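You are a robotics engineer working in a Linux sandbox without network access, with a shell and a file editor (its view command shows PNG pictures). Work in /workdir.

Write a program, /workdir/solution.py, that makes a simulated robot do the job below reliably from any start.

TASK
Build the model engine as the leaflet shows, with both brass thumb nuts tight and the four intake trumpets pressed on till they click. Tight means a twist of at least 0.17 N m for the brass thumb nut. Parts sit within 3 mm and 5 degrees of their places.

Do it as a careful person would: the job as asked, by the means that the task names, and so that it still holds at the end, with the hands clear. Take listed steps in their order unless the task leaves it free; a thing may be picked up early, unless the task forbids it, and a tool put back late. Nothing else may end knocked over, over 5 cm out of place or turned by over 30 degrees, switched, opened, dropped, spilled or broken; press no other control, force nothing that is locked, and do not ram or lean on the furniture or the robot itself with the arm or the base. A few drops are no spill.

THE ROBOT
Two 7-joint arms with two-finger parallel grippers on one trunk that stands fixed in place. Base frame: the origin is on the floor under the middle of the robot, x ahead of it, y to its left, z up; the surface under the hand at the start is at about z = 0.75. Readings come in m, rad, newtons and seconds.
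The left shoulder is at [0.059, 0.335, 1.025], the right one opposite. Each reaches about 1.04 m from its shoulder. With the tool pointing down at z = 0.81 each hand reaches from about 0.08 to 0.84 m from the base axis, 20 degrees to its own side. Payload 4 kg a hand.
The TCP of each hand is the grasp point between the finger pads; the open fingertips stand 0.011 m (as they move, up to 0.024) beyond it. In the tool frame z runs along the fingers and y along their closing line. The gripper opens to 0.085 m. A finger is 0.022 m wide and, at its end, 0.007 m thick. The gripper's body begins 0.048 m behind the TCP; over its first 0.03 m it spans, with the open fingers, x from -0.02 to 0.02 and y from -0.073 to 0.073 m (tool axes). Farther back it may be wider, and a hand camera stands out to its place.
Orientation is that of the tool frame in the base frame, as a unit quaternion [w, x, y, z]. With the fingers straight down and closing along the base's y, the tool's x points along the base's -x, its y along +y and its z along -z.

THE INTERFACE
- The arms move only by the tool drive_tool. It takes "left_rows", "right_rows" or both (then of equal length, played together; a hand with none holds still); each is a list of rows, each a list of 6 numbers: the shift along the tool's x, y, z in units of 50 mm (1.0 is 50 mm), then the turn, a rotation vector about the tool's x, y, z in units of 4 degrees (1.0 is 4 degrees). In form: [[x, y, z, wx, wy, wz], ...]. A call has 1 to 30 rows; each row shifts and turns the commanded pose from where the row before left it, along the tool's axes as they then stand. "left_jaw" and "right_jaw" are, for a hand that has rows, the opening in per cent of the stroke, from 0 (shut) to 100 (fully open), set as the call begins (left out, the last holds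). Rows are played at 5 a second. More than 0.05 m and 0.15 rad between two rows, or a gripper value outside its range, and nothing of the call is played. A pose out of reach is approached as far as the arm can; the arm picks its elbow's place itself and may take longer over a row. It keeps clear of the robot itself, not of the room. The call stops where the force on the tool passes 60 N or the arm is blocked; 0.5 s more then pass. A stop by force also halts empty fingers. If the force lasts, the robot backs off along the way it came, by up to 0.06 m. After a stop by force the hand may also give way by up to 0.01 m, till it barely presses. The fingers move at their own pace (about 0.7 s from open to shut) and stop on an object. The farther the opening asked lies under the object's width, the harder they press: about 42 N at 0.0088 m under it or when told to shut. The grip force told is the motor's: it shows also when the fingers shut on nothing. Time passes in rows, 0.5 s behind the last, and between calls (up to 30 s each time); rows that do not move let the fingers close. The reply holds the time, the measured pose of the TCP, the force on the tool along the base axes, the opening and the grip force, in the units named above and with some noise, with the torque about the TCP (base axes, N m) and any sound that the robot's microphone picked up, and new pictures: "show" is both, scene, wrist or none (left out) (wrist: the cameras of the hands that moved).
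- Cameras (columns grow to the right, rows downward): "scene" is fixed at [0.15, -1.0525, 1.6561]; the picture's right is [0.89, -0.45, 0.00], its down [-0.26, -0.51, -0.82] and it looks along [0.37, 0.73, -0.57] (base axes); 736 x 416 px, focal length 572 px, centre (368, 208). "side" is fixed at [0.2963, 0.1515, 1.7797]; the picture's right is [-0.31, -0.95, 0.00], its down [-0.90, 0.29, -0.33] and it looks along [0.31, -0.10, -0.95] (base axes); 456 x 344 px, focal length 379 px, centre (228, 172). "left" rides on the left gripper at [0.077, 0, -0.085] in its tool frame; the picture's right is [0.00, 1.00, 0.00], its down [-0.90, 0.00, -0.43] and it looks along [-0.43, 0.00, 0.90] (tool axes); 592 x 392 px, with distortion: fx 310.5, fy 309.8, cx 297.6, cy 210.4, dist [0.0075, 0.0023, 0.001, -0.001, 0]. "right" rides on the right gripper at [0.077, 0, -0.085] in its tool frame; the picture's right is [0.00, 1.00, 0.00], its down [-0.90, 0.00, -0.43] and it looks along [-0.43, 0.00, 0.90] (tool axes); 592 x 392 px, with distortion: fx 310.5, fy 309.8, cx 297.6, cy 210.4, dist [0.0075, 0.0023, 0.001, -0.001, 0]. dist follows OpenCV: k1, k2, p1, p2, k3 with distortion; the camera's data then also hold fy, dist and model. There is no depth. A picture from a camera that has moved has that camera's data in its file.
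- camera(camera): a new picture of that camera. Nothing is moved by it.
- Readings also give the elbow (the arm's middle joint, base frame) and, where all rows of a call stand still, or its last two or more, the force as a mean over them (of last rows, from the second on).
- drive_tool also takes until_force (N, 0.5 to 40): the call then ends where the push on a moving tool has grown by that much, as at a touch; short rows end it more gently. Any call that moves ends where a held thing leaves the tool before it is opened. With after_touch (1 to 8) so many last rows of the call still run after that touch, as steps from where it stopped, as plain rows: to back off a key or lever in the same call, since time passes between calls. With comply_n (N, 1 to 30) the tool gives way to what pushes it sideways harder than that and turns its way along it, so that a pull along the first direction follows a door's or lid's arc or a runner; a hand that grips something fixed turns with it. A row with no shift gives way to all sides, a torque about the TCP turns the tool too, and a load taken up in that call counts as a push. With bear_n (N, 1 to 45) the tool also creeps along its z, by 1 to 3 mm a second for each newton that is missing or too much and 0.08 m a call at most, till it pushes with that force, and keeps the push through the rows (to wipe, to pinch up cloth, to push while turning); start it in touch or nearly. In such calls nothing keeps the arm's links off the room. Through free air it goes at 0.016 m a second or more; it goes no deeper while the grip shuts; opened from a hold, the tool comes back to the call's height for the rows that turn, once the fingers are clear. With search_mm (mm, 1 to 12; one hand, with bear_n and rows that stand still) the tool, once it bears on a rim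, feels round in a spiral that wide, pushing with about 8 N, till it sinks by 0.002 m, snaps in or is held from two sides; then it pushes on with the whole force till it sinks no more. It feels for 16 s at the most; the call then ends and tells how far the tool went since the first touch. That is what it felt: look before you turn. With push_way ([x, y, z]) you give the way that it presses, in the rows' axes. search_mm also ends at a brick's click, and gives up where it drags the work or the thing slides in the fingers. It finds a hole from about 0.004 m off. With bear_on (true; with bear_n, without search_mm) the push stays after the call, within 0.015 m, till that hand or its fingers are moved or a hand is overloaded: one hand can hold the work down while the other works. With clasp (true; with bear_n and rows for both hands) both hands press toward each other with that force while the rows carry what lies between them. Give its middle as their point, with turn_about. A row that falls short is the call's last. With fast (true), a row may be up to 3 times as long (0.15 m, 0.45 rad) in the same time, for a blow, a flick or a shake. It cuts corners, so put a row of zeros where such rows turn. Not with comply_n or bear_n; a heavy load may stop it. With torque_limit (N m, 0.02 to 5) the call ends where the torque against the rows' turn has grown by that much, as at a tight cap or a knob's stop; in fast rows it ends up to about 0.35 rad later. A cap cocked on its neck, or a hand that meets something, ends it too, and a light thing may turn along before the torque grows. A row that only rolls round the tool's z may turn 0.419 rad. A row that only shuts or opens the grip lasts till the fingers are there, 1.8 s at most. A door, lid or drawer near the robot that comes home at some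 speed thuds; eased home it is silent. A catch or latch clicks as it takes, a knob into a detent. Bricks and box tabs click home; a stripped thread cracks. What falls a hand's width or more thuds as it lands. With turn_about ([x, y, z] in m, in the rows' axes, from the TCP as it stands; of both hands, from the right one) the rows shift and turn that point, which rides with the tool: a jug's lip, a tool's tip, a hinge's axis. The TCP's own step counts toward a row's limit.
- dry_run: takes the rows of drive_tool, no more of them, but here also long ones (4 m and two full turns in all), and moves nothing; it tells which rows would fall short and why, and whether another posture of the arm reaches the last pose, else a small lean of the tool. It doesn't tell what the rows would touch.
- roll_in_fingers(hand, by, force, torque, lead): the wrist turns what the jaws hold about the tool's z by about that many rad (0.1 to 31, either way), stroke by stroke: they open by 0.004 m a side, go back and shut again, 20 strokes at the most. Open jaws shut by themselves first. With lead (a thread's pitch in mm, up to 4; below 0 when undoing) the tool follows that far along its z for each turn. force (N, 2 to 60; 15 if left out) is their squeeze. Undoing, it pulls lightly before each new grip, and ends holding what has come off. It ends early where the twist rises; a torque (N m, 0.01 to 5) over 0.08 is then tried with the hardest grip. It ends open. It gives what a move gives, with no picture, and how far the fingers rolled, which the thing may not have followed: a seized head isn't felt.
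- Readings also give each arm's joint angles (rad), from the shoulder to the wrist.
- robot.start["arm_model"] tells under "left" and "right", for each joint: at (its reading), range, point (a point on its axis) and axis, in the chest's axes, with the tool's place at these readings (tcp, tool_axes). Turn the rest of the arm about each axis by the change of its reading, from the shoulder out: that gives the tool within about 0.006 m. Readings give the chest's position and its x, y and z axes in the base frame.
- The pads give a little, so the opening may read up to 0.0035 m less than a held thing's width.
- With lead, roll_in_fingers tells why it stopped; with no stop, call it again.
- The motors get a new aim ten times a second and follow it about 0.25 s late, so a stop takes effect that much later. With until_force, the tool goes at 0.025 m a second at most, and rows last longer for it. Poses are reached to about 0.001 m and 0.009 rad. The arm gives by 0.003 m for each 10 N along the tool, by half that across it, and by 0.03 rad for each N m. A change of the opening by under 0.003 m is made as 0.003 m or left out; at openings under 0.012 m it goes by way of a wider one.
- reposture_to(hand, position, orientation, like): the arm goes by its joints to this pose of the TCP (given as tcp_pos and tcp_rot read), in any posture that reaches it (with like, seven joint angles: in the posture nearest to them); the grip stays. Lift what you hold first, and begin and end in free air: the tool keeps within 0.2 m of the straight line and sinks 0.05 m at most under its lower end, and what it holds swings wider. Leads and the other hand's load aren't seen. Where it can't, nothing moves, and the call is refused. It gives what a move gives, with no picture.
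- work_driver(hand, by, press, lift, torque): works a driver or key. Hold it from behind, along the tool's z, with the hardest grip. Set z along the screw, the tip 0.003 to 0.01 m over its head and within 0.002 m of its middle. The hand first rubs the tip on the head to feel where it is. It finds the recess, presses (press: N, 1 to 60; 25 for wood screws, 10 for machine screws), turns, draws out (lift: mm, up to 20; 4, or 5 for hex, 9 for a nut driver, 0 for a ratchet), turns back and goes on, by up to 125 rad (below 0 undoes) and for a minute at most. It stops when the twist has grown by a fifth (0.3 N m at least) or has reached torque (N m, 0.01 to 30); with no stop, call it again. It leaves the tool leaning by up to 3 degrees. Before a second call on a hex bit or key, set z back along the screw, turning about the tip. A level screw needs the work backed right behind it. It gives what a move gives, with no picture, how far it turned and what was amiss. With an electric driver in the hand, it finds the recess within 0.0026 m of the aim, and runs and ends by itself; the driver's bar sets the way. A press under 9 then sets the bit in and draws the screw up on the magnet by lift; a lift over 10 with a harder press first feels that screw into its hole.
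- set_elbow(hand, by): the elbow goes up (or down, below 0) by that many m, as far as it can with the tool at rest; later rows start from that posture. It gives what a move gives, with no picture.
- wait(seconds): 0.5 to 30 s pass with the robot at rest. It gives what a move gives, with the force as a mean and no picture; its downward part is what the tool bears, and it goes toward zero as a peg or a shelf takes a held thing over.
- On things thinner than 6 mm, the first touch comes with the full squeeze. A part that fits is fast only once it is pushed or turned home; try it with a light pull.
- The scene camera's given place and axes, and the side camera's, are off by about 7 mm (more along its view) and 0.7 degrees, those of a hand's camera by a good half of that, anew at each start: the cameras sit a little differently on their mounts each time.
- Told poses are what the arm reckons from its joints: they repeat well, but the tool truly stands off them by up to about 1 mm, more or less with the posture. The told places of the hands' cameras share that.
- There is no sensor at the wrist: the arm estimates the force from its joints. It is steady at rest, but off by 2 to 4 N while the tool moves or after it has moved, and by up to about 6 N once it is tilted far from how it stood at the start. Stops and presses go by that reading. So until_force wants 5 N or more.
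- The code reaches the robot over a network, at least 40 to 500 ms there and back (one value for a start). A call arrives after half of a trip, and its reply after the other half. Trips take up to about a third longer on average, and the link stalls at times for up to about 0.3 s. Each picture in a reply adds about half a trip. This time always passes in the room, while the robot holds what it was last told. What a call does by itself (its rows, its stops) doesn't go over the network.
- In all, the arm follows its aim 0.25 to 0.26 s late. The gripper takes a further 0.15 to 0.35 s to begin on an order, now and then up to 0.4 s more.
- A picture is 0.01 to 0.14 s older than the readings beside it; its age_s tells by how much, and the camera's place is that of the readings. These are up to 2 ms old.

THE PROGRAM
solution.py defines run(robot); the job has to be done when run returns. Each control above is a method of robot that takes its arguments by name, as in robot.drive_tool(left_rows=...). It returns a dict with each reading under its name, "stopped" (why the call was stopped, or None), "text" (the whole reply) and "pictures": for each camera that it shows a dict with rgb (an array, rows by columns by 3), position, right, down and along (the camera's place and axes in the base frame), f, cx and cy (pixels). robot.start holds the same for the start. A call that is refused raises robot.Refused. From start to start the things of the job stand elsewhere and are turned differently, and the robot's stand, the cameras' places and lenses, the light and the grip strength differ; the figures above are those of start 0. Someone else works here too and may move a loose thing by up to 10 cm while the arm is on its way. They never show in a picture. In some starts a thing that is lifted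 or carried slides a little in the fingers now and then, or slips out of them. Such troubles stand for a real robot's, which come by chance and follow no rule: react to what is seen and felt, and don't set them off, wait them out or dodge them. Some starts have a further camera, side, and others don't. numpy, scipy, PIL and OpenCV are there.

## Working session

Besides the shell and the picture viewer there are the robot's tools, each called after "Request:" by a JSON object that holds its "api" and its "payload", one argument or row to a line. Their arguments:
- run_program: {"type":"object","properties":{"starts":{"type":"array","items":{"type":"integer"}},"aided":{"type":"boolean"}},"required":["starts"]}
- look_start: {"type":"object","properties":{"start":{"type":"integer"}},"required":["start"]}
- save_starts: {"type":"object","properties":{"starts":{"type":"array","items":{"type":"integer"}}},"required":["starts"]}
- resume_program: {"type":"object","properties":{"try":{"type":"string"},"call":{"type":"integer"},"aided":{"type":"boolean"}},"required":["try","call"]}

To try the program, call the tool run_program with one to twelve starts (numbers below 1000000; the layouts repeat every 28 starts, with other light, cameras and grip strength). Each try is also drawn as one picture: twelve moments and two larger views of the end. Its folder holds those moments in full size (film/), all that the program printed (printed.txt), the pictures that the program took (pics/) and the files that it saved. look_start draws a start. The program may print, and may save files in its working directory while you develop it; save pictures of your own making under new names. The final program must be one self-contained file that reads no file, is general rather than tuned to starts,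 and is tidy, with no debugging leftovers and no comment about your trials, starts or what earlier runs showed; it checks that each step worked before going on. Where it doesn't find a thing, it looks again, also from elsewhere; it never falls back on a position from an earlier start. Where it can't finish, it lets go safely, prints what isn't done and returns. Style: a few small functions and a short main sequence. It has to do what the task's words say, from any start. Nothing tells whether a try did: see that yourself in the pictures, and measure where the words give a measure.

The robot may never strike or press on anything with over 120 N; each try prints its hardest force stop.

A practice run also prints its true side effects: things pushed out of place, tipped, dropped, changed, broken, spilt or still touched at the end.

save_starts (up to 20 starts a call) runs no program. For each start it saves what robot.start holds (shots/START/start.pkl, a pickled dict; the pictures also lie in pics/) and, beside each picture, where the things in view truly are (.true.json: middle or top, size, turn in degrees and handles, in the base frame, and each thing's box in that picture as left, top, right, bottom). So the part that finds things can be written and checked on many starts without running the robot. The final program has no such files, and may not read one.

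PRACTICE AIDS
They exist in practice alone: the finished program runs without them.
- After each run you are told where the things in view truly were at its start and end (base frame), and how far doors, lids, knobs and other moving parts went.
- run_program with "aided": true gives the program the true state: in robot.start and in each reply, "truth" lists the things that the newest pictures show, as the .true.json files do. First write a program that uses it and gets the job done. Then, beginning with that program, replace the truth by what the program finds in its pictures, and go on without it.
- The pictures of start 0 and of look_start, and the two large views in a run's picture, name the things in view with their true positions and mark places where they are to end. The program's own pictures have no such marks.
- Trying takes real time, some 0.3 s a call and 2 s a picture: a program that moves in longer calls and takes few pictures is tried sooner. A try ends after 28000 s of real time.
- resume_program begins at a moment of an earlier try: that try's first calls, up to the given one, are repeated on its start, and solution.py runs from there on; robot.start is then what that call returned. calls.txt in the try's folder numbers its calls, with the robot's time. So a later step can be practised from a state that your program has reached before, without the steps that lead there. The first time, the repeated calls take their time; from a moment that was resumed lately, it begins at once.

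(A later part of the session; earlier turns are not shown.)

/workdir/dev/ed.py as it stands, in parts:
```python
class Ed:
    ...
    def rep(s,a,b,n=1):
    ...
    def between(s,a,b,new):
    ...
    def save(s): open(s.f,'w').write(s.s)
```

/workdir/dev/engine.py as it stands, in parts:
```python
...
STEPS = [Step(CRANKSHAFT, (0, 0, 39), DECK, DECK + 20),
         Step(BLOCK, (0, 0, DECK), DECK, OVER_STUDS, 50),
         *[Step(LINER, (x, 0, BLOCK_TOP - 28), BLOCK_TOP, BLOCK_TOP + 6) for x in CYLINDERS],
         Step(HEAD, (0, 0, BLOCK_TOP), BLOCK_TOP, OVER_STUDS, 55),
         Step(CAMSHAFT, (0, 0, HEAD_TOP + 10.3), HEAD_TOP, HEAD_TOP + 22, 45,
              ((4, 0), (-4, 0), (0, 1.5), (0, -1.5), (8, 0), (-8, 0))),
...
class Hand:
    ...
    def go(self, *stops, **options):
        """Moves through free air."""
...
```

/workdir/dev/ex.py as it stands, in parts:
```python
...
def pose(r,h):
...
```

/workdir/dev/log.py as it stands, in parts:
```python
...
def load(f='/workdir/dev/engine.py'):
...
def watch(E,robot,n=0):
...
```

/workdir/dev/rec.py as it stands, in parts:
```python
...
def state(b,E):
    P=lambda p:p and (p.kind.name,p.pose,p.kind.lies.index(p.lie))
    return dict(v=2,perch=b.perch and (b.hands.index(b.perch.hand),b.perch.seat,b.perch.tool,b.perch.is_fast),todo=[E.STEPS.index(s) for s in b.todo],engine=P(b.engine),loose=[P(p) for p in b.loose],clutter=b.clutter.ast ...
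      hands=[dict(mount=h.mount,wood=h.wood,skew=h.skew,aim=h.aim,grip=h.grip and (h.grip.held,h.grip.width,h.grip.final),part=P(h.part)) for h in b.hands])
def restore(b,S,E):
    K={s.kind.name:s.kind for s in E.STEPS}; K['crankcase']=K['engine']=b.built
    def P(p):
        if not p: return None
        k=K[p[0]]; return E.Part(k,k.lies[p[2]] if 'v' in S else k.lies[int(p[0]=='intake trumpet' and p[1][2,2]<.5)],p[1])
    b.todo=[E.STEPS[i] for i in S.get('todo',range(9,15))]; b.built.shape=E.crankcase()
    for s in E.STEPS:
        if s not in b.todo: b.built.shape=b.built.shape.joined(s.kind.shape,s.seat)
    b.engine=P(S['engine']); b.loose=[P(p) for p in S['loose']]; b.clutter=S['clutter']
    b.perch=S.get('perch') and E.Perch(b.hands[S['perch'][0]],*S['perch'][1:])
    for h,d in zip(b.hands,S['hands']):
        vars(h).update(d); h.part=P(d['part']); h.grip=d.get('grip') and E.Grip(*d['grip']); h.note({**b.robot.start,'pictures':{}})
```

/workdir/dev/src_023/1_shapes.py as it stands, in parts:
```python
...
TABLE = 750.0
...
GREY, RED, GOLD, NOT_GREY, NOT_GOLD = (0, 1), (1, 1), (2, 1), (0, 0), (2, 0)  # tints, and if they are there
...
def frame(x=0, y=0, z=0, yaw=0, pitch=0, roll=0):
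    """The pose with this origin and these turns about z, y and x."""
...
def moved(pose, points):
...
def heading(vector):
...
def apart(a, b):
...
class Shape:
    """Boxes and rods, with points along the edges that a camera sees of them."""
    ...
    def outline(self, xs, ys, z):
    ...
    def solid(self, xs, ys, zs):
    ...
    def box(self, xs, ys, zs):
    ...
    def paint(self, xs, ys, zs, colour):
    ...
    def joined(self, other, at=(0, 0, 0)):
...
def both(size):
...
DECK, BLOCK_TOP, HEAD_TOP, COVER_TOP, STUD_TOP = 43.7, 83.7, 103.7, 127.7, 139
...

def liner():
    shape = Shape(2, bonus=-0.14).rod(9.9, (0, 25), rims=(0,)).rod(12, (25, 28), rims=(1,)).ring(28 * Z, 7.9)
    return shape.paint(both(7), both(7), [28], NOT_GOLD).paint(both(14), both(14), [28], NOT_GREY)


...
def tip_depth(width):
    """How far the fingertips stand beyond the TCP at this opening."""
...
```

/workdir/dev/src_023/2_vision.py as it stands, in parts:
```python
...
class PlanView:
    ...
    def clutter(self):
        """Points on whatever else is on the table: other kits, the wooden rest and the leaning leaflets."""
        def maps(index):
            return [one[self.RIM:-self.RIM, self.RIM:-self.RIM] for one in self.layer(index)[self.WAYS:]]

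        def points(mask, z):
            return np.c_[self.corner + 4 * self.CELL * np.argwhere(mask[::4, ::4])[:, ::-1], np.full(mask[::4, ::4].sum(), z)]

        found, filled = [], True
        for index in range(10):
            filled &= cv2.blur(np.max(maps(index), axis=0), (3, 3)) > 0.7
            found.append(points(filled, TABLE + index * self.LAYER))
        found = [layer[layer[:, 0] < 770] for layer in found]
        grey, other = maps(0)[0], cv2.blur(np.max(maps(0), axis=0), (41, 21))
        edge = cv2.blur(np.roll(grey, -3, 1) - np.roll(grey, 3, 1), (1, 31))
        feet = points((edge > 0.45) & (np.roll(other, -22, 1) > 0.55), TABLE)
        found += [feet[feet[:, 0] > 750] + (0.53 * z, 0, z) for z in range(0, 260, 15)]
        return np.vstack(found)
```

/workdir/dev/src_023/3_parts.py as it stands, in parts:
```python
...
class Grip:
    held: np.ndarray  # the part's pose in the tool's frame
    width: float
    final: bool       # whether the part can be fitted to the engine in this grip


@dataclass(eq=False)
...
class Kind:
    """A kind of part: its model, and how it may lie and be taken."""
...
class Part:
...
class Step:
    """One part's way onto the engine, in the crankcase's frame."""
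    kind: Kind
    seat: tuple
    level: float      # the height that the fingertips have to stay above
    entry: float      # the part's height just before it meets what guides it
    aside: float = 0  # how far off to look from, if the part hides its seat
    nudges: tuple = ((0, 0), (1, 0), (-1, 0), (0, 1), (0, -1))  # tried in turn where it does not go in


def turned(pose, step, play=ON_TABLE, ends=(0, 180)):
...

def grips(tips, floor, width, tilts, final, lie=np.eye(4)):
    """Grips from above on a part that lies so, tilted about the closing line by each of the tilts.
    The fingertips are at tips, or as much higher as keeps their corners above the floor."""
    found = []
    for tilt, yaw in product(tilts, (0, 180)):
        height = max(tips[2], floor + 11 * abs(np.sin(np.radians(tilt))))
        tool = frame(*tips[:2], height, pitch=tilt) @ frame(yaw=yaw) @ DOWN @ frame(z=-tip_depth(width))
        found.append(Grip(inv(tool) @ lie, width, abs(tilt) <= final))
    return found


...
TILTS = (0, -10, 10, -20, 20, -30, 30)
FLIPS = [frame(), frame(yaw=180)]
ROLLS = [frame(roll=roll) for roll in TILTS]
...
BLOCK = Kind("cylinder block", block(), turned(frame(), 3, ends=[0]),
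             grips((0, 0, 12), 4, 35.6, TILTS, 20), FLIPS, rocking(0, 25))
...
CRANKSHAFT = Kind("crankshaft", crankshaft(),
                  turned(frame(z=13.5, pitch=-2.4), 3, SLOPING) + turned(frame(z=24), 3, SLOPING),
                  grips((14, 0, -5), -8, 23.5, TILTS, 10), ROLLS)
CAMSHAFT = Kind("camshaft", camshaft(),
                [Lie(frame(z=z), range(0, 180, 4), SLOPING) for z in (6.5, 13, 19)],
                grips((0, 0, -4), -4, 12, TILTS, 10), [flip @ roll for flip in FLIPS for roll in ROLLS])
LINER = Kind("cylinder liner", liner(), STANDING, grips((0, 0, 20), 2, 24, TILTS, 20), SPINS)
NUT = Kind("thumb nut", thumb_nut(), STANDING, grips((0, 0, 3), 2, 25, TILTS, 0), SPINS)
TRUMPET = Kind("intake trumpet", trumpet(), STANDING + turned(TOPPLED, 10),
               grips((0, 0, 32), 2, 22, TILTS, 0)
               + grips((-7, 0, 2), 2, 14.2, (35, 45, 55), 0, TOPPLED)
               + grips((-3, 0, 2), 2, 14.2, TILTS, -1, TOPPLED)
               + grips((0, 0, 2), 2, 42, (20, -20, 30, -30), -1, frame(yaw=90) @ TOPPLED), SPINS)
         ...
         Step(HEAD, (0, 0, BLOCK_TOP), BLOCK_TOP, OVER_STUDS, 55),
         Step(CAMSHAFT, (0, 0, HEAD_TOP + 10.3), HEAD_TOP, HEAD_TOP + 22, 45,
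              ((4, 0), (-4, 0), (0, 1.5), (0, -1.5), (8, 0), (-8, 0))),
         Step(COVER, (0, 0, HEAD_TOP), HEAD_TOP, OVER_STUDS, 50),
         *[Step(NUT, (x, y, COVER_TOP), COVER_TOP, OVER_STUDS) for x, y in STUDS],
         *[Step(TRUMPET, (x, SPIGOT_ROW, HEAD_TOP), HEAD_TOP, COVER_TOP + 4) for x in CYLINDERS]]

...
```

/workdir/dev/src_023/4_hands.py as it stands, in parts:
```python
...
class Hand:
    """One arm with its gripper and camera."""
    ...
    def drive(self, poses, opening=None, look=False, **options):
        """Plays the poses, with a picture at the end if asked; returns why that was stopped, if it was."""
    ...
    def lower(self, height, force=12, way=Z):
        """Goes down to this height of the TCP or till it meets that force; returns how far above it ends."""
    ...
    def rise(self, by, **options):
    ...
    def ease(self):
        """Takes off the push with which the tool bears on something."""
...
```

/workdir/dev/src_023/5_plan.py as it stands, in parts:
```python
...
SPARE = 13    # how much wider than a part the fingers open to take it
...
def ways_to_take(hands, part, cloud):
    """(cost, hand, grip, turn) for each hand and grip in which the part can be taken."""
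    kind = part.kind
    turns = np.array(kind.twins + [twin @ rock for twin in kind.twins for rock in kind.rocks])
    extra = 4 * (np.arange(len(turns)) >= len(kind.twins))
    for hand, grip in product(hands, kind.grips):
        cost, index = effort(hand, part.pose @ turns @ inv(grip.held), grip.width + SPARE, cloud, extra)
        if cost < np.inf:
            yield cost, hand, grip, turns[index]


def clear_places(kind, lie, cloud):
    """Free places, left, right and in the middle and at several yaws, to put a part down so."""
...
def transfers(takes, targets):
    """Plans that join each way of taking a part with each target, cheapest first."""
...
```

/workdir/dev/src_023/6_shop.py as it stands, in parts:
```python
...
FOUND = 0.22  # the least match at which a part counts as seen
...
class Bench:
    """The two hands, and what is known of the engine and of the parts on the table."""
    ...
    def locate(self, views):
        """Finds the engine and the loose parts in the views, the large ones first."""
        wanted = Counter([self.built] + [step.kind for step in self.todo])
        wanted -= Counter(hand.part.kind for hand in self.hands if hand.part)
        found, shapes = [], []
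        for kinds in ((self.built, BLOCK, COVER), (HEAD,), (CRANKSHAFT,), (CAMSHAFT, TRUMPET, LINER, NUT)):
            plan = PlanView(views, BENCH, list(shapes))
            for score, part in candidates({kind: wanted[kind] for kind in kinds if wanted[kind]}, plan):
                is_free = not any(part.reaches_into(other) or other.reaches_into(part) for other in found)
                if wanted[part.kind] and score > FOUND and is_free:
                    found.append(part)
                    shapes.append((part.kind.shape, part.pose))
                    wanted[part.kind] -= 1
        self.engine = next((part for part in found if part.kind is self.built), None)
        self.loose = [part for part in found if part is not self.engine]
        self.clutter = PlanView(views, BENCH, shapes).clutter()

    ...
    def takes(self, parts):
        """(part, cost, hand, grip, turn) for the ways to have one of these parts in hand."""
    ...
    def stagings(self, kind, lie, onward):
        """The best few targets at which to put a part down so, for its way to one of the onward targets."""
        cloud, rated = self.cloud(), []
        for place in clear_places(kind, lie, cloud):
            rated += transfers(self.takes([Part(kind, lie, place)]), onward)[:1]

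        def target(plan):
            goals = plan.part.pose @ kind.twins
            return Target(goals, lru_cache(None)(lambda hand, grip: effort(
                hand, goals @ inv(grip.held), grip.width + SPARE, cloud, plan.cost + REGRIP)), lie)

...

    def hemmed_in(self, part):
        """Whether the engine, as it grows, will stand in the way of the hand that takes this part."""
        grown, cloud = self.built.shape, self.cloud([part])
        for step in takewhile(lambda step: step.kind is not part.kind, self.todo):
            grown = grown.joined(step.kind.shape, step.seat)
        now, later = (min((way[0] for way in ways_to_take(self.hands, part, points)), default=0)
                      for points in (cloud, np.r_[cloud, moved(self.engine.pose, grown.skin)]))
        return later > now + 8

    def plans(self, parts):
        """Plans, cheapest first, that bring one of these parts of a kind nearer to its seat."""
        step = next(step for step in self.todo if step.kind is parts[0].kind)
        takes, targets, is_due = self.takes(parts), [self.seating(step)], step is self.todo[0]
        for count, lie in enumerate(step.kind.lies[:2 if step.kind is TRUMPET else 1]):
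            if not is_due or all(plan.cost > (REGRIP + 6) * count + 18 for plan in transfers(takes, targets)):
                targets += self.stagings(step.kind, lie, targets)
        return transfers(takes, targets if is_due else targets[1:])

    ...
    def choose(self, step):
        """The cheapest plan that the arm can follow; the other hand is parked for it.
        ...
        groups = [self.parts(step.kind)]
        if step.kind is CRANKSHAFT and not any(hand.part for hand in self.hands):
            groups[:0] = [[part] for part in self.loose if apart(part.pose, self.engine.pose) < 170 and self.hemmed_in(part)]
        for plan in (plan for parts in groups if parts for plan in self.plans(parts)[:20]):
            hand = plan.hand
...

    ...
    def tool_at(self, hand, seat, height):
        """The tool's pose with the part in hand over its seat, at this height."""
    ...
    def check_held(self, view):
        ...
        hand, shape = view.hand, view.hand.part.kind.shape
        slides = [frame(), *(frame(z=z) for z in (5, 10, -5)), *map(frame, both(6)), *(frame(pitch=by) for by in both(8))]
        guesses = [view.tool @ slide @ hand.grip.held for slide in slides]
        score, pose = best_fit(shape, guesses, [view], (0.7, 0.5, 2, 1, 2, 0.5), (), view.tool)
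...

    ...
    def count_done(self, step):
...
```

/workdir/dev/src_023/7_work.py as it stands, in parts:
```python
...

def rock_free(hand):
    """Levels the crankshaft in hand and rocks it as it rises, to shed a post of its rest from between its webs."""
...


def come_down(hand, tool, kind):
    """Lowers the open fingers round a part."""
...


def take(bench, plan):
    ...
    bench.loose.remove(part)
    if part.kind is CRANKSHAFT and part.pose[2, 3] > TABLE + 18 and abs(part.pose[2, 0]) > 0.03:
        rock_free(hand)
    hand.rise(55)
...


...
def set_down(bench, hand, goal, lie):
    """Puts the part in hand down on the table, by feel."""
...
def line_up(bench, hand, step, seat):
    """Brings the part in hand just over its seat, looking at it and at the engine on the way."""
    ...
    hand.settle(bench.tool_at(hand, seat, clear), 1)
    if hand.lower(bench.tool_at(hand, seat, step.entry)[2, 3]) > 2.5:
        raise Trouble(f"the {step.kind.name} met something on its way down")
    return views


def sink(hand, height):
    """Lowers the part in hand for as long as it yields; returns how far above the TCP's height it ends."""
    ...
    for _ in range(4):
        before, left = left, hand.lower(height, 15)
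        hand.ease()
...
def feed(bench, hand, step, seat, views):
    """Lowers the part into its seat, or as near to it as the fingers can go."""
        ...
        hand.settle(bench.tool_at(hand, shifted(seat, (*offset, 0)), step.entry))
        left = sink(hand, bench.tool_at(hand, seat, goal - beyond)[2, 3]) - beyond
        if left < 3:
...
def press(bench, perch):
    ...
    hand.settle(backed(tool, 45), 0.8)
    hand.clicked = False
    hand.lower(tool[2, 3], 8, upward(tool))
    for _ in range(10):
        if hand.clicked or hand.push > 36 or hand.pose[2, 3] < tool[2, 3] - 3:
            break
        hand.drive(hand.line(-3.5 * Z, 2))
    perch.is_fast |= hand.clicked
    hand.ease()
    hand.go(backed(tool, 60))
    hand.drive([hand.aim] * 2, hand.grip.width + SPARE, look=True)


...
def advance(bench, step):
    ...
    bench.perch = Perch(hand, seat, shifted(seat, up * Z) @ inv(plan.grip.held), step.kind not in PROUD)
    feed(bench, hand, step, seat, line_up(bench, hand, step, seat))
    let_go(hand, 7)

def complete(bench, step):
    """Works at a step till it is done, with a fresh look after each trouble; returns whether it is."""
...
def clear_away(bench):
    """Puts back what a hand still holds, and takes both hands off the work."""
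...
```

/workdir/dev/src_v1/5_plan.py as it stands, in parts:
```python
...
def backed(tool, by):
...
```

View /workdir/view/a.png

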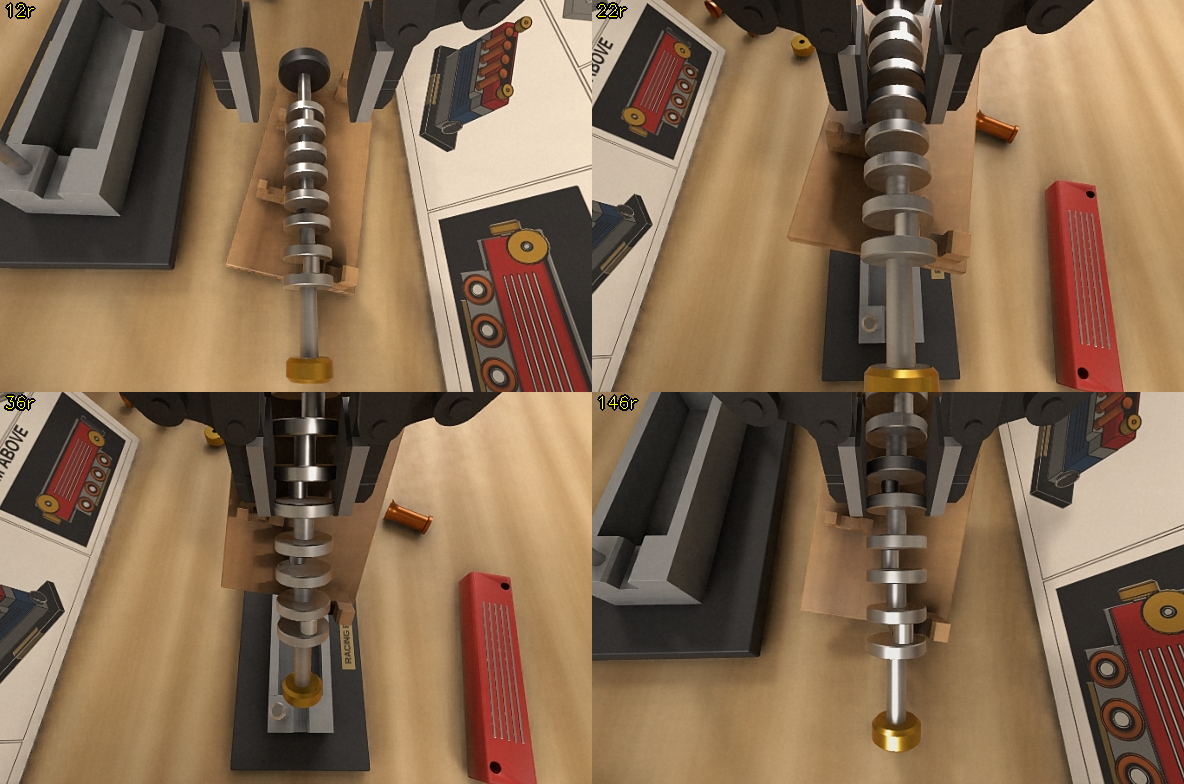

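```bash
cd /workdir; for r in runs/023_start{33,34,35,36,41,51} runs/022_start{30,39}; do echo == $r; awk '/PLAN intake trumpet.*seat/{f=1} /PLAN.*stage/{f=0} f&&/lower left.*\[.*\] F/{print}' $r/log.txt | awk '{print}' | grep -v " 13[0-3]\.[0-9]\] F" | cut -c1-90; done
```

```text
== runs/023_start33
 269  822   lower left 1.1 [-42.1 -28.7 103.8] F [2.2 0.6 3.8] 
 309  888   lower left 1.2 [-14.4 -29.1 103.9] F [0.5 1.1 5.4] 
 351  953   lower left 1.5 [13.6 -28.8 104.2] F [0.4 1.6 6.6] 
 400 1030   lower left 1.6 [41.7 -29.0 104.3] F [0.8 -0.6 6.2] 
== runs/023_start34
 234  764   lower left 2.6 [-41.8 -28.9 105.3] F [-3.3 -0.2 4.6] 
== runs/023_start35
 293  926   lower left 3.3 [-41.8 -28.9 106.0] F [1.0 -0.8 7.8] 
 351 1011   lower left 3.2 [-14.1 -28.7 105.9] F [-0.2 0.5 4.9] 
 407 1099   lower left 1.5 [13.9 -28.4 104.2] F [1.5 0.2 2.0] 
 461 1192   lower left 1.8 [42.0 -29.0 104.5] F [1.0 -1.5 4.4] 
== runs/023_start36
 271  878   lower left 8.9 [-41.7 -24.7 111.6] F [0.4 0.0 -2.3] STOP
 272  880   lower left 8.0 [-42.0 -23.6 110.7] F [-0.3 -0.6 -0.1] STOP
 276  886   lower left 8.3 [-41.6 -28.1 111.0] F [-0.8 -0.3 -0.3] STOP
 277  888   lower left 8.3 [-41.8 -28.3 111.0] F [-1.1 0.3 -0.3] STOP
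 282  895   lower left 7.9 [-40.2 -29.0 110.7] F [0.4 -0.8 -0.4] STOP
 283  896   lower left 7.8 [-40.1 -29.0 110.6] F [0.7 0.1 -0.5] STOP
 290  906   lower left 8.0 [-42.4 -29.7 110.7] F [-2.3 -0.3 -0.1] STOP
 291  907   lower left 8.0 [-42.1 -29.3 110.7] F [-0.3 -1.3 -1.6] STOP
 298  916   lower left 8.0 [-41.1 -28.0 110.7] F [-0.1 -0.3 0.1] STOP
 299  918   lower left 8.0 [-40.7 -27.8 110.7] F [-0.4 -1.1 0.6] STOP
 303  924   lower left 6.6 [-41.1 -30.8 109.3] F [-0.5 -0.2 -0.6] STOP
 304  926   lower left 6.7 [-40.9 -30.5 109.4] F [0.7 -0.4 -1.2] STOP
 340 1014   lower left 3.3 [-42.4 -28.6 106.0] F [-0.6 -0.3 7.7] 
 393 1109   lower left 3.9 [-13.4 -28.3 106.6] F [-0.9 0.6 8.9] 
 443 1196   lower left 3.8 [14.8 -28.9 106.5] F [-1.1 -0.3 8.1] 
 497 1291   lower left 3.7 [41.4 -28.9 106.4] F [0.1 -0.1 8.8] 
== runs/023_start41
 287  852   lower left 3.5 [-41.4 -29.2 106.2] F [-1.0 -1.1 7.4] 
 326  913   lower left 3.8 [-13.6 -29.2 106.5] F [-1.0 -0.5 7.4] 
 386 1048   lower left 4.8 [14.4 -29.5 107.5] F [0.0 -0.8 8.1] 
 436 1131   lower left 4.4 [42.1 -28.8 107.1] F [-1.3 0.1 9.3] 
== runs/023_start51
 274  927   lower left 1.8 [-41.8 -28.5 104.5] F [0.3 -0.6 4.8] 
 312  986   lower left 2.5 [-14.3 -29.2 105.2] F [-3.3 -1.4 6.3] 
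 364 1086   lower left 3.1 [13.0 -28.6 105.8] F [-2.1 0.4 10.5] 
 418 1180   lower left 2.2 [40.8 -28.4 104.9] F [-2.2 0.5 7.4] 
== runs/022_start30
 226  800   lower left 1.4 [-41.9 -28.6 104.1] F [1.0 1.0 5.7] 
 271  888   lower left 3.4 [-13.6 -28.2 106.0] F [0.0 0.9 4.6] 
 319  987   lower left 2.8 [14.3 -28.8 105.5] F [0.2 0.6 6.4] 
 373 1131   lower left 3.5 [42.0 -28.5 106.2] F [-0.4 0.9 7.8] 
== runs/022_start39
 268  880   lower left 2.5 [-41.5 -28.7 105.2] F [-0.6 1.0 7.2] 
 305  942   lower left 2.2 [-13.7 -29.0 104.9] F [2.5 0.0 4.1] 
 322  962   lower left -0.1 [-14.1 -29.5 102.6] F [1.2 1.0 -0.2] 
 339  981   lower left -0.6 [-14.4 -28.0 102.1] F [1.0 0.7 1.2] 
 357 1001   lower left -0.3 [-14.2 -30.3 102.4] F [0.6 0.9 0.9] 
 372 1019   lower left -0.9 [-15.0 -28.8 101.8] F [0.5 0.9 1.2] 
 390 1039   lower left -1.2 [-13.2 -29.6 101.5] F [0.1 2.2 0.1] 
 429 1127   lower left 2.4 [-13.9 -28.3 105.1] F [-0.1 1.5 5.2] 
 467 1197   lower left 0.9 [14.2 -29.1 103.7] F [1.3 2.4 1.9] 
 527 1337   lower left 2.3 [42.0 -28.6 105.0] F [0.8 1.6 4.7] 
 544 1356   lower left 1.0 [42.2 -29.2 103.7] F [1.8 0.7 1.0] 
 561 1375   lower left -0.2 [41.5 -27.5 102.5] F [0.4 2.3 -0.1] 
 575 1392   lower left 1.8 [41.8 -29.8 104.5] F [-0.8 2.6 5.3] 
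 590 1410   lower left 0.0 [41.7 -28.8 102.7] F [2.7 2.0 0.6] 
 608 1430   lower left -0.6 [42.8 -29.2 102.1] F [2.5 1.6 -0.9] 
 688 1630   lower left 1.9 [42.3 -27.9 104.6] F [0.3 2.0 2.7] 
```

```bash
cd /workdir/dev; cp -r src src_023b; cat > e1.py <<'EOF'
from ed import Ed
Ed('1_shapes.py').rep('''def liner():''','''def shaft_rest():
    shape = Shape(bonus=0.1).solid(both(71), both(36), (0, 4)).outline(both(71), both(36), 4)
    for end, side in product(both(1), repeat=2):
        shape.box((61.3 * end, 68.7 * end), (16.7 + 5.8 * side, 16.7 + 12 * side), (4, 29.3))
        shape.box((23.5 * end, 28.5 * end), (-20.4 + 5 * side, -20.4 + 10 * side), (4, 22))
    return shape.paint(both(50), (-30, -10), [4], NOT_GREY)


def liner():''').save()
Ed('2_vision.py').rep('other kits, the wooden rest and the leaning leaflets','other kits and the leaning leaflets').save()
e=Ed('3_parts.py')
e.rep('''    final: bool       # whether the part can be fitted to the engine in this grip
''','''    final: bool       # whether the part can be fitted to the engine in this grip
    cost: float = 0
''')
e.rep('''    aside: float = 0  # how far off to look from, if the part hides its seat
''','''    aside: float = 0  # how far off to look from, if the part hides its seat
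    force: float = 15
''')
e.rep('def grips(tips, floor, width, tilts, final, lie=np.eye(4)):','def grips(tips, floor, width, tilts, final, lie=np.eye(4), cost=0):')
e.rep('abs(tilt) <= final))','abs(tilt) <= final, cost))')
e.rep('''                  grips((14, 0, -5), -8, 23.5, TILTS, 10), ROLLS)''','''                  [grip for x in (14, 0, 28) for grip in grips((x, 0, -5), -8, 23.5, TILTS, 10, cost=abs(x - 14) / 10)],
                  ROLLS)''')
e.rep('''                grips((0, 0, -4), -4, 12, TILTS, 10), [flip @ roll for flip in FLIPS for roll in ROLLS])''','''                grips((0, 0, -4), -4, 12, TILTS, 10) + grips((40, 0, -4), -4, 12, (0, 20, 40), -1, cost=8),
                [flip @ roll for flip in FLIPS for roll in ROLLS])
REST = Kind("shafts' rest", shaft_rest(), turned(frame(), 3))''')
e.rep('''HEAD_TOP + 22, 45,
              ((4, 0),''','''HEAD_TOP + 22, 45,
              nudges=((4, 0),''')
e.rep('HEAD_TOP, COVER_TOP + 4) for x','HEAD_TOP, COVER_TOP + 4, force=10) for x')
e.save()
Ed('5_plan.py').rep('grip.width + SPARE, cloud, extra)','grip.width + SPARE, cloud, extra + grip.cost)').save()
e=Ed('6_shop.py')
e.rep('wanted = Counter([self.built] + [step','wanted = Counter([self.built, REST] + [step')
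e.rep('(CAMSHAFT, TRUMPET, LINER, NUT)):','(CAMSHAFT, TRUMPET, LINER, NUT), (REST,)):')
e.rep('if wanted[part.kind] and score > FOUND and is_free:','if wanted[part.kind] and score > FOUND and (is_free or part.kind is REST):')
e.rep('''        for place in clear_places(kind, lie, cloud):
            rated += transfers(self.takes([Part(kind, lie, place)]), onward)[:1]
''','''        for part in (Part(kind, lie, place) for place in clear_places(kind, lie, cloud)):
            if kind is self.todo[0].kind or not self.hemmed_in(part):
                rated += transfers(self.takes([part]), onward)[:1]
''')
e.between('    def hemmed_in(','    def plans(','''    def hemmed_in(self, part):
        """Whether the engine, as it grows, will stand in the way of the hand that takes this part."""
        if part.kind is REST or apart(part.pose, self.engine.pose) > 170:
            return False
        grown, cloud = self.built.shape, self.cloud([part])
        for step in takewhile(lambda step: step.kind is not part.kind, self.todo):
            grown = grown.joined(step.kind.shape, step.seat)
        if part.kind is CAMSHAFT and part.pose[2, 3] < TABLE + 17:  # off its rest, it may yet roll nearer
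            x, y = part.pose[:2, 3] + (self.engine.pose - part.pose)[:2, 3] * 20 / apart(part.pose, self.engine.pose)
            part = replace(part, pose=frame(x, y, TABLE, heading(part.pose[:3, 0])) @ part.kind.lies[0].pose)
        now, later = (min((way[0] for way in ways_to_take(self.hands, part, points)), default=0)
                      for points in (cloud, np.r_[cloud, moved(self.engine.pose, grown.skin)]))
        return later > now + 8

''')
e.rep('''        if step.kind is CRANKSHAFT and not any(hand.part for hand in self.hands):
            groups[:0] = [[part] for part in self.loose if apart(part.pose, self.engine.pose) < 170 and self.hemmed_in(part)]
''','''        if step.kind is BLOCK and not any(hand.part for hand in self.hands):
            groups[:0] = [[part] for part in self.loose if self.hemmed_in(part)]
''')
e.rep('''        slides = [frame(), *(frame(z=z) for z in (5, 10, -5)), *map(frame, both(6)), *(frame(pitch=by) for by in both(8))]
''','''        slides = [frame(z=z) for z in (0, 5, 10, -5)]
        slides += [slide for by in both(1) for slide in (frame(6 * by), frame(pitch=8 * by), frame(roll=10 * by))]
''')
e.save()
e=Ed('7_work.py')
e.between('def rock_free(','def come_down(','''def is_entangled(bench, part):
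    """Whether something, such as a post of its rest, stands between the crankshaft's webs."""
    points = moved(inv(part.pose), bench.cloud([part]))
    return part.kind is CRANKSHAFT and ((abs(points[:, 0]) < 53) & (norm(points[:, 1:], axis=1) < 13)).any()


def rock_free(hand):
    """Levels the crankshaft in hand and rocks it as it rises, to shed what is caught between its webs."""
    shaft = hand.aim @ hand.grip.held
    yaw, _, roll = Rotation.from_matrix(shaft[:3, :3]).as_euler("ZYX", degrees=True)
    for height in (6, 6, 10, 10, 14, 14, 14, 30, 30, 30):
        swings = [frame(*shaft[:3, 3] + height * Z, yaw, 0, roll + by) for by in (0, 14, -14, 14, -14, 0)]
        hand.go(*swings @ inv(hand.grip.held), look=True)


''')
e.rep('''    if part.kind is CRANKSHAFT and part.pose[2, 3] > TABLE + 18 and abs(part.pose[2, 0]) > 0.03:
''','''    if is_entangled(bench, part):
''')
e.rep('''    if hand.lower(bench.tool_at(hand, seat, step.entry)[2, 3]) > 2.5:
''','''    if hand.lower(bench.tool_at(hand, seat, step.entry)[2, 3]) > 2.5:
        set_down(bench, hand, hand.part.pose, hand.part.lie)
''')
e.rep('def sink(hand, height):','def sink(hand, height, force):').rep('hand.lower(height, 15)','hand.lower(height, force)')
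e.rep('goal - beyond)[2, 3]) - beyond','goal - beyond)[2, 3], step.force) - beyond')
e.rep('''    hand.clicked = False
    hand.lower(tool[2, 3], 8,''','''    hand.clicked = False
    hand.lower(tool[2, 3], 8,''')
e.rep('''    perch.is_fast |= hand.clicked
    hand.ease()
    hand.go(backed(tool, 60))
    hand.drive([hand.aim] * 2, hand.grip.width + SPARE, look=True)
''','''    perch.is_fast |= hand.clicked or hand.push > 36
    hand.ease()
    hand.rise(30)
    hand.go(backed(tool, 60), opening=hand.grip.width + SPARE, look=True)
''')
e.rep('''    feed(bench, hand, step, seat, line_up(bench, hand, step, seat))
''','''    hand.clicked = False
    feed(bench, hand, step, seat, line_up(bench, hand, step, seat))
    bench.perch.is_fast |= step.kind is TRUMPET and hand.clicked
''')
e.save()
Ed('/workdir/dev/rec.py').rep("K['crankcase']=K['engine']=b.built","K['crankcase']=K['engine']=b.built; K[E.REST.name]=E.REST").rep("h.grip.width,h.grip.final)","h.grip.width,h.grip.final,h.grip.cost)").save()
EOF
python e1.py && python build.py; grep -n "PRINT\|TEXT\|pressed\|SEATED" ../runs/023_start34/log.txt | sed -n '/ 23[0-9] /,$p' | cut -c1-200 | head -30
```

```text
148: 234  764    TEXT: None | heard: snap
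151: 237  767   SEATED 0.1 intake trumpet 72/73/69 [0.0 -0.0 0.4 -0.1 0.5 -0.0]
153: 251  783   pressed False
155: 251  783   SEATED 0.1 intake trumpet 72/71/70 [-0.0 0.0 0.3 -0.2 0.6 -0.0]
157: 252  785   SEATED 0.1 intake trumpet 69/70/69 [0.1 0.1 -0.1 -0.2 0.7 0.0]
159: 266  800   pressed False
161: 266  800   SEATED 0.1 intake trumpet 72/71/72 [0.0 -0.0 0.0 -0.2 0.6 -0.0]
163: 267  803   SEATED 0.3 intake trumpet 71/71/70 [-0.1 0.0 -1.2 -0.5 0.5 -0.0]
165: 278  816    TEXT: stopped in row 1 (left hand): the held thing left the tool; the commanded pose is now the measured one | 
166: 280  818   pressed False
168: 280  818   SEATED 0.2 intake trumpet 71/69/68 [0.0 -0.2 -0.0 -0.3 0.8 -0.0]
170: 280  818 PRINT Trouble: the intake trumpet is not home in its seat
173: 290  864   SEATED 0.2 intake trumpet 70/71/67 [0.1 -0.2 -0.8 -0.2 0.6 -0.0]
175: 300  877    TEXT: stopped in row 1 (left hand): the held thing left the tool; the commanded pose is now the measured one | 
176: 302  880   pressed False
178: 302  880   SEATED 0.1 intake trumpet 69/69/69 [-0.1 -0.3 -0.1 -0.1 0.6 -0.0]
180: 303  882   SEATED 0.1 intake trumpet 69/68/68 [-0.0 -0.2 -0.0 0.1 0.4 -0.0]
182: 314  895    TEXT: stopped in row 1 (left hand): the held thing left the tool; the commanded pose is now the measured one | 
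183: 316  898   pressed False
185: 316  898   SEATED 0.1 intake trumpet 71/69/68 [-0.0 -0.2 -0.3 -0.1 0.5 -0.0]
187: 317  900   SEATED 0.2 intake trumpet 71/70/69 [-0.0 -0.0 -0.7 -0.4 0.6 -0.0]
189: 330  916   pressed False
191: 330  916   SEATED 0.1 intake trumpet 71/70/69 [-0.0 -0.3 -0.2 -0.2 0.7 -0.0]
193: 330  916 PRINT Trouble: the intake trumpet is not home in its seat
196: 348  983   SEATED 0.1 intake trumpet 73/73/72 [-0.0 -0.1 -0.5 -0.2 0.6 -0.0]
198: 360  997    TEXT: stopped in row 1 (left hand): the held thing left the tool; the commanded pose is now the measured one | 
199: 362 1000   pressed False
201: 362 1000   SEATED 0.1 intake trumpet 71/70/68 [0.0 -0.2 -0.1 -0.2 0.7 -0.0]
203: 363 1002   SEATED 0.2 intake trumpet 65/67/65 [-0.0 -0.0 -0.3 -0.4 1.0 0.0]
205: 377 1020   pressed False
```

```bash
cd /workdir/dev; python calls.py 023_start34 238 280 | cut -c1-170
```

```text
238 768 drive l 1 [-0.2 -0.7 13.7] {'left_jaw': 14.06799531066823} TCP [-43.1 -27.1 205.9] w 11.6/0 F [ 2. -1. -1.] Tz 0.10  
239 769 drive l 1 [ 1.6  1.4 -1. ] {} TCP [-41.9 -29.  207.5] w 11.6/0 F [ 2. -1. -2.] Tz -0.07  
240 772 drive l 6 [ 0.1  0.1 45.6] {'until_force': 8} TCP [-41.5 -28.8 171.6] w 11.6/0 F [-1.  1.  1.] Tz 0.17 stopped in row 6 (left hand):  
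241 773 drive l 2 [ 0.  -0.   3.5] {} TCP [-41.4 -28.8 171.5] w 11.6/0 F [-2.  2.  5.] Tz 0.19  
242 774 drive l 2 [ 0.  -0.   3.5] {} TCP [-41.4 -28.8 171.5] w 11.6/0 F [-3.  2. 11.] Tz 0.19  
243 774 drive l 2 [ 0.  -0.   3.5] {} TCP [-41.4 -28.8 171.4] w 11.6/0 F [-4.  3. 15.] Tz 0.17  
244 776 drive l 2 [ 0.  -0.   3.5] {} TCP [-41.4 -28.7 171.4] w 12.0/2 F [-5.  4. 20.] Tz 0.17  
245 776 drive l 2 [ 0.  -0.   3.5] {} TCP [-41.3 -28.7 171.3] w 12.0/2 F [-6.  5. 26.] Tz 0.18  
246 777 drive l 2 [ 0.  -0.   3.5] {} TCP [-41.3 -28.6 171.3] w 12.3/3 F [-6.  6. 30.] Tz 0.17  
247 778 drive l 2 [ 0.  -0.   3.5] {} TCP [-41.3 -28.7 171.3] w 12.0/2 F [-6.  5. 35.] Tz 0.16  
248 779 drive l 2 [ 0.  -0.   3.5] {} TCP [-41.3 -28.7 171.2] w 12.3/3 F [-7.  6. 40.] Tz 0.16  
249 780 drive l 1 [ -0.2   0.1 -27.6] {} TCP [-41.7 -29.6 171.5] w 11.6/0 F [-1.  0.  0.] Tz 0.23  
250 781 drive l 2 [ -0.7   0.2 -50.7] {} TCP [-42.6 -29.5 222.5] w 11.6/0 F [ 0.  0. -2.] Tz 0.04  
251 783 drive l 3 [0. 0. 0.] {'left_jaw': 41.03165298944901, 'show': 'wrist'} TCP [-42.7 -29.4 222.5] w 34.4/0 F [ 0.  0. -2.] Tz 0.03  
252 785 drive l 6 [0.  0.  0.1] {'left_jaw': 41.03165298944901, 'show': 'wrist'} TCP [-42.3 -28.8 222.2] w 34.4/0 F [-1. -1. -1.] Tz 0.03  
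253 786 drive l 3 [ 0.   0.  14.6] {'left_jaw': 14.06799531066823} TCP [-42.2 -29.  207. ] w 11.6/0 F [ 0. -1. -1.] Tz 0.02  
254 787 drive l 1 [ 0.5 -0.5 -0.3] {} TCP [-41.8 -28.9 207.6] w 11.6/0 F [-1. -2. -2.] Tz 0.03  
255 789 drive l 6 [ 0.2  0.1 45.3] {'until_force': 8} TCP [-42.2 -28.1 171.3] w 11.6/0 F [-3.  1. -1.] Tz 0.16 stopped in row 6 (left hand):  
256 790 drive l 2 [ 0.  -0.   3.5] {} TCP [-41.9 -28.2 171.2] w 11.6/0 F [-3.  2.  3.] Tz 0.18  
257 791 drive l 2 [ 0.  -0.   3.5] {} TCP [-41.9 -28.2 171.2] w 11.6/0 F [-5.  3.  9.] Tz 0.19  
258 792 drive l 2 [ 0.  -0.   3.5] {} TCP [-41.9 -28.1 171.1] w 11.6/1 F [-6.  4. 14.] Tz 0.19  
259 793 drive l 2 [ 0.  -0.   3.5] {} TCP [-41.8 -28.1 171.1] w 12.0/1 F [-7.  4. 18.] Tz 0.17  
260 794 drive l 2 [ 0.  -0.   3.5] {} TCP [-41.8 -28.  171. ] w 12.0/2 F [-8.  5. 24.] Tz 0.16  
261 795 drive l 2 [ 0.  -0.   3.5] {} TCP [-41.8 -27.9 171. ] w 12.3/3 F [-9.  6. 29.] Tz 0.17  
262 796 drive l 2 [ 0.  -0.   3.5] {} TCP [-41.7 -27.8 170.9] w 12.3/3 F [-10.   7.  34.] Tz 0.16  
263 797 drive l 2 [ 0.  -0.   3.5] {} TCP [-41.7 -27.9 170.9] w 12.7/4 F [-11.   8.  40.] Tz 0.16  
264 798 drive l 1 [ -0.1   0.1 -27.6] {} TCP [-42.  -28.3 171.3] w 11.6/0 F [-3.  2. -1.] Tz 0.21  
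265 799 drive l 2 [  0.6   0.3 -51.4] {} TCP [-40.8 -29.6 223.6] w 11.6/0 F [ 1. -1. -3.] Tz 0.04  
266 800 drive l 3 [0. 0. 0.] {'left_jaw': 41.03165298944901, 'show': 'wrist'} TCP [-41.  -29.  222.4] w 34.4/0 F [ 0.  0. -2.] Tz 0.09  
267 803 drive l 6 [-0.1  0.   0.1] {'left_jaw': 41.03165298944901, 'show': 'wrist'} TCP [-41.4 -29.2 222.4] w 34.4/0 F [ 1. -2. -1.] Tz 0.11  
268 804 drive l 3 [-0.7  0.2 14.7] {'left_jaw': 14.06799531066823} TCP [-42.  -29.6 208.6] w 12.3/0 F [ 1. -0. -1.] Tz 0.03  
269 805 drive l 1 [-0.6 -0.6  1.3] {} TCP [-43. -29. 207.] w 12.3/0 F [ 0. -1. -2.] Tz 0.00  
270 807 drive l 6 [ 0.1 -0.2 44.7] {'until_force': 8} TCP [-42.3 -29.  171.4] w 12.3/0 F [-2. -1.  0.] Tz 0.04 stopped in row 6 (left hand):  
271 808 drive l 2 [-0.   0.   3.5] {} TCP [-42.1 -28.8 171.4] w 12.3/1 F [-3. -1.  3.] Tz 0.02  
272 809 drive l 2 [-0.   0.   3.5] {} TCP [-42.1 -28.8 171.3] w 12.3/0 F [-4.  0. 10.] Tz 0.03  
273 810 drive l 2 [-0.   0.   3.5] {} TCP [-42.1 -28.7 171.2] w 12.7/2 F [-5.  1. 15.] Tz 0.04  
274 812 drive l 2 [-0.   0.   3.5] {} TCP [-42.1 -29.7 171.2] w 9.1/5 F [-9.  2. 21.] Tz 0.00  
275 813 drive l 2 [-0.   0.   3.5] {} TCP [-42.1 -29.7 171.2] w 9.1/5 F [-11.   3.  26.] Tz -0.01  
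276 814 drive l 2 [-0.   0.   3.5] {} TCP [-42.1 -29.7 171.2] w 9.1/5 F [-12.   4.  30.] Tz -0.02  
277 815 drive l 2 [-0.   0.   3.5] {} TCP [-42.1 -29.6 171.1] w 9.1/4 F [-11.   4.  36.] Tz -0.04  
278 816 drive l 1 [  0.   -0.1 -24.2] {} TCP [-42.4 -28.8 171.5] w 12.0/0 F [-2. -2. -0.] Tz -0.05 stopped in row 1 (left hand):  
279 816 drive l 2 [ -0.   -0.1 -50.8] {} TCP [-42.6 -29.1 222.6] w 12.0/0 F [ 1. -1. -2.] Tz 0.00  
280 818 drive l 3 [-0. -0. -0.] {'left_jaw': 41.03165298944901, 'show': 'wrist'} TCP [-42.5 -29.2 222.4] w 35.2/0 F [ 1. -1. -2.] Tz 0.05  
```

```bash
cd /workdir/dev; cat > t_plan5.py <<'EOF'
from sv import *
R=pickle.load(open('cache/rests.pkl','rb')); Hand.park=lambda h:None
tilt=lambda T:np.degrees(np.arccos(min(1,-T[2,2])))
for i in [int(a) for a in sys.argv[1:]] or range(31):
    if i in (14,18): continue
    b=Bench(FR0()); restore(b,pickle.load(open('cache/sv%d.pkl'%i,'rb')),E); b.loose.append(Part(REST,REST.lies[0],R[i])); o=[]; t=time.time()
    for s in STEPS[:8]:
        w=s.kind.name.split()[-1][:3]+':'
        try:
            for k in range(5):
                p=b.choose(s); w+=('' if p.part.kind is s.kind else '!'+p.part.kind.name[:3])+'%s%.0f'%(p.hand.name[0],p.cost)+('(%.0f,%.0f)'%(tilt(p.pick),tilt(p.place)) if p.cost>10 else '')
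                if p.part.kind in(CRANKSHAFT,CAMSHAFT): w+='x%.0f'%(inv(p.grip.held)[:3,3]+tip_depth(p.grip.width)*inv(p.grip.held)[:3,2])[0]+'E'*int(is_entangled(b,p.part))
                if not p.lie: break
                w+='>'; p.part.pose,p.part.lie=p.goal,p.lie
            b.loose.remove(p.part)
        except Trouble as e: w+='NONE'
        b.count_done(s); o+=[w]*(s.kind is not LINER or len(w)>7)
    print(i,' '.join(o),'%.0fs'%(time.time()-t),flush=True)
EOF
timeout 570 python t_plan5.py
```

```text
0 cra:r9x0 blo:r3 hea:r4 cam:r5x-0 4s
1 cra:l9x0 blo:l3 hea:l5 cam:r7x0 4s
2 cra:r10(14,10)x0 blo:r3 hea:r6 cam:r44(1,0)x0 8s
3 cra:r10x0 blo:l3 hea:r5 cam:l4x0 5s
4 cra:l12(30,0)x0 blo:l3 hea:l6 cam:l28(30,30)x0>l4x0 5s
5 cra:l13(22,10)x0 blo:l6 hea:r5 cam:l4x0 3s
6 cra:r9x0 blo:r3 hea:r5 cam:r34(10,10)x-0 5s
7 cra:r16(16,10)x28 blo:l3 hea:r5 cam:l5x0 2s
8 cra:r12(10,0)x0 blo:r3 lin:l12(20,20) hea:r5 cam:r5x0 4s
9 cra:r12(10,10)x0 blo:l3 hea:r5 cam:r5x0 4s
10 cra:l10(20,0)x0 blo:!camr28(0,0)x40>l2 hea:r5 cam:r4x0 8s
11 cra:r8x14E blo:l3 hea:r5 cam:l31(22,20)x40>l4x0 8s
12 cra:l9x0 blo:l2 hea:r5 cam:r4x0 3s
13 cra:l9x0 blo:l3 hea:l5 cam:l6x0 4s
15 cra:l13(22,10)x0 blo:l6 hea:r5 cam:l4x0 3s
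16 cra:r8x14E blo:l3 hea:r5 cam:l32(20,20)x40>l4x0 8s
17 cra:l10x0 blo:l3 hea:r5 cam:r5x0 3s
19 cra:l13(22,10)x0 blo:l6 hea:r5 cam:l4x0 3s
20 cra:r8x14E blo:l3 hea:r5 cam:l32(21,20)x40>l4x0 8s
21 cra:l9x0 blo:l2 hea:r6 cam:l38(9,10)x-0 5s
22 cra:l9x0 blo:l3 hea:r7 cam:l44(0,0)x0 8s
23 cra:r9x0 blo:r5 hea:r6 cam:r5x0 3s
24 cra:l10x0 blo:l3 hea:r4 cam:r4x0 4s
25 cra:l9x0 blo:l3 hea:r6 cam:l5x-0 5s
26 cra:l9x0 blo:l2 hea:r5 cam:l4x0 3s
27 cra:r10x0 blo:r3 hea:r6 cam:r44(0,0)x0 8s
28 cra:l12(30,0)x0 blo:l3 hea:l6 cam:l29(30,30)x0>l4x0 6s
29 cra:r10x28E blo:r3 hea:r4 cam:l5x0 3s
30 cra:r16(16,10)x28 blo:l3 hea:r5 cam:l5x0 3s
```

```bash
cd /workdir/dev; cat > e2.py <<'EOF'
from ed import Ed
Ed('1_shapes.py').rep('''    shape = Shape(bonus=0.1).solid(both(71), both(36), (0, 4)).outline(both(71), both(36), 4)
''','''    """Its thin plate is modelled as sunk into the table, since a fingertip may well land on it."""
    shape = Shape(bonus=0.1).solid(both(71), both(36), (-4, -2)).outline(both(71), both(36), 4)
''').save()
Ed('3_parts.py').rep('(0, 20, 40), -1, cost=8)','(0, 20, 40), -1, cost=12)').save()
Ed('6_shop.py').between('        grown, cloud = self.built.shape, self.cloud([part])','    def plans(','''        grown, cloud, then = self.built.shape, self.cloud([part]), part
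        for step in takewhile(lambda step: step.kind is not part.kind, self.todo):
            grown = grown.joined(step.kind.shape, step.seat)
        if part.kind is CAMSHAFT and part.pose[2, 3] < TABLE + 17:  # off its rest, it may yet roll nearer
            x, y = part.pose[:2, 3] + (self.engine.pose - part.pose)[:2, 3] * 20 / apart(part.pose, self.engine.pose)
            then = replace(part, pose=frame(x, y, TABLE, heading(part.pose[:3, 0])) @ part.kind.lies[0].pose)
        now, later = (min((way[0] for way in ways_to_take(self.hands, *case)), default=99)
                      for case in ((part, cloud), (then, np.r_[cloud, moved(self.engine.pose, grown.skin)])))
        return later > now + 8

''').save()
EOF
python e2.py; timeout 570 python t_plan5.py
```

```text
0 cra:r9x0 blo:r3 hea:r4 cam:r5x-0 3s
1 cra:l9x0 blo:l3 hea:l5 cam:r7x0 4s
2 cra:r10x0 blo:!camr23(23,20)x0>r3 hea:r6 cam:r4x0 10s
3 cra:r9x0 blo:l3 hea:r5 cam:l4x0 5s
4 cra:l11(30,0)x0 blo:!caml21(10,0)x0>l3 hea:l6 cam:l4x0 5s
5 cra:l13(22,10)x0 blo:l6 hea:r5 cam:l4x0 4s
6 cra:r9x0 blo:!camr35(0,0)x40>r3 hea:r5 cam:r4x0 7s
7 cra:l13(20,0)x28 blo:l3 hea:r5 cam:l4x0 3s
8 cra:r12(10,0)x0 blo:r3 lin:l12(20,20) hea:r5 cam:r4x0 4s
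9 cra:r12(10,10)x0 blo:l3 hea:r5 cam:r4x0 4s
10 cra:l9x0 blo:!camr22(10,10)x0>l2 hea:r5 cam:r4x0 9s
11 cra:r8x14E blo:!caml20(0,0)x0>l3 hea:r5 cam:l4x0 10s
12 cra:l9x0 blo:l2 hea:r5 cam:r4x0 3s
13 cra:l9x0 blo:l3 hea:l5 cam:l6x0 4s
15 cra:l13(22,10)x0 blo:l6 hea:r5 cam:l4x0 3s
16 cra:r8x14E blo:!caml20(0,0)x0>l3 hea:r5 cam:l4x0 10s
17 cra:l9x0 blo:l3 hea:r5 cam:r5x0 3s
19 cra:l13(22,10)x0 blo:l6 hea:r5 cam:l4x0 3s
20 cra:r8x14E blo:!caml20(1,0)x0>l3 hea:r5 cam:l4x0 10s
21 cra:l9x0 blo:!caml24(9,10)x-0>l2 hea:r6 cam:l4x-0 5s
22 cra:l9x0 blo:!caml27(20,20)x0>l3 hea:r7 cam:l4x0 8s
23 cra:r9x0 blo:r5 hea:r6 cam:r5x0 3s
24 cra:l9x0 blo:l3 hea:r4 cam:r4x0 4s
25 cra:l9x0 blo:l3 hea:r6 cam:l5x-0 5s
26 cra:l9x0 blo:l2 hea:r5 cam:l4x0 3s
27 cra:r10x0 blo:!camr25(20,20)x0>r3 hea:r6 cam:r4x0 10s
28 cra:l11(30,0)x0 blo:!caml21(10,0)x0>l3 hea:l6 cam:l4x0 5s
29 cra:r10x28E blo:r3 hea:r4 cam:l5x0 3s
30 cra:l13(20,0)x28 blo:l3 hea:r5 cam:l4x0 2s
```

```bash
cd /workdir; cat > solution.py <<'EOF'
import sys; sys.path.insert(0,'/workdir/dev')
from log import *
def run(robot):
    E=load(); G=watch(E,robot); b=E.Bench(G.R)
    for s in E.STEPS[:2]:
        if not E.complete(b,s): break
    E.clear_away(b)
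EOF
```

```text
(no output)
```

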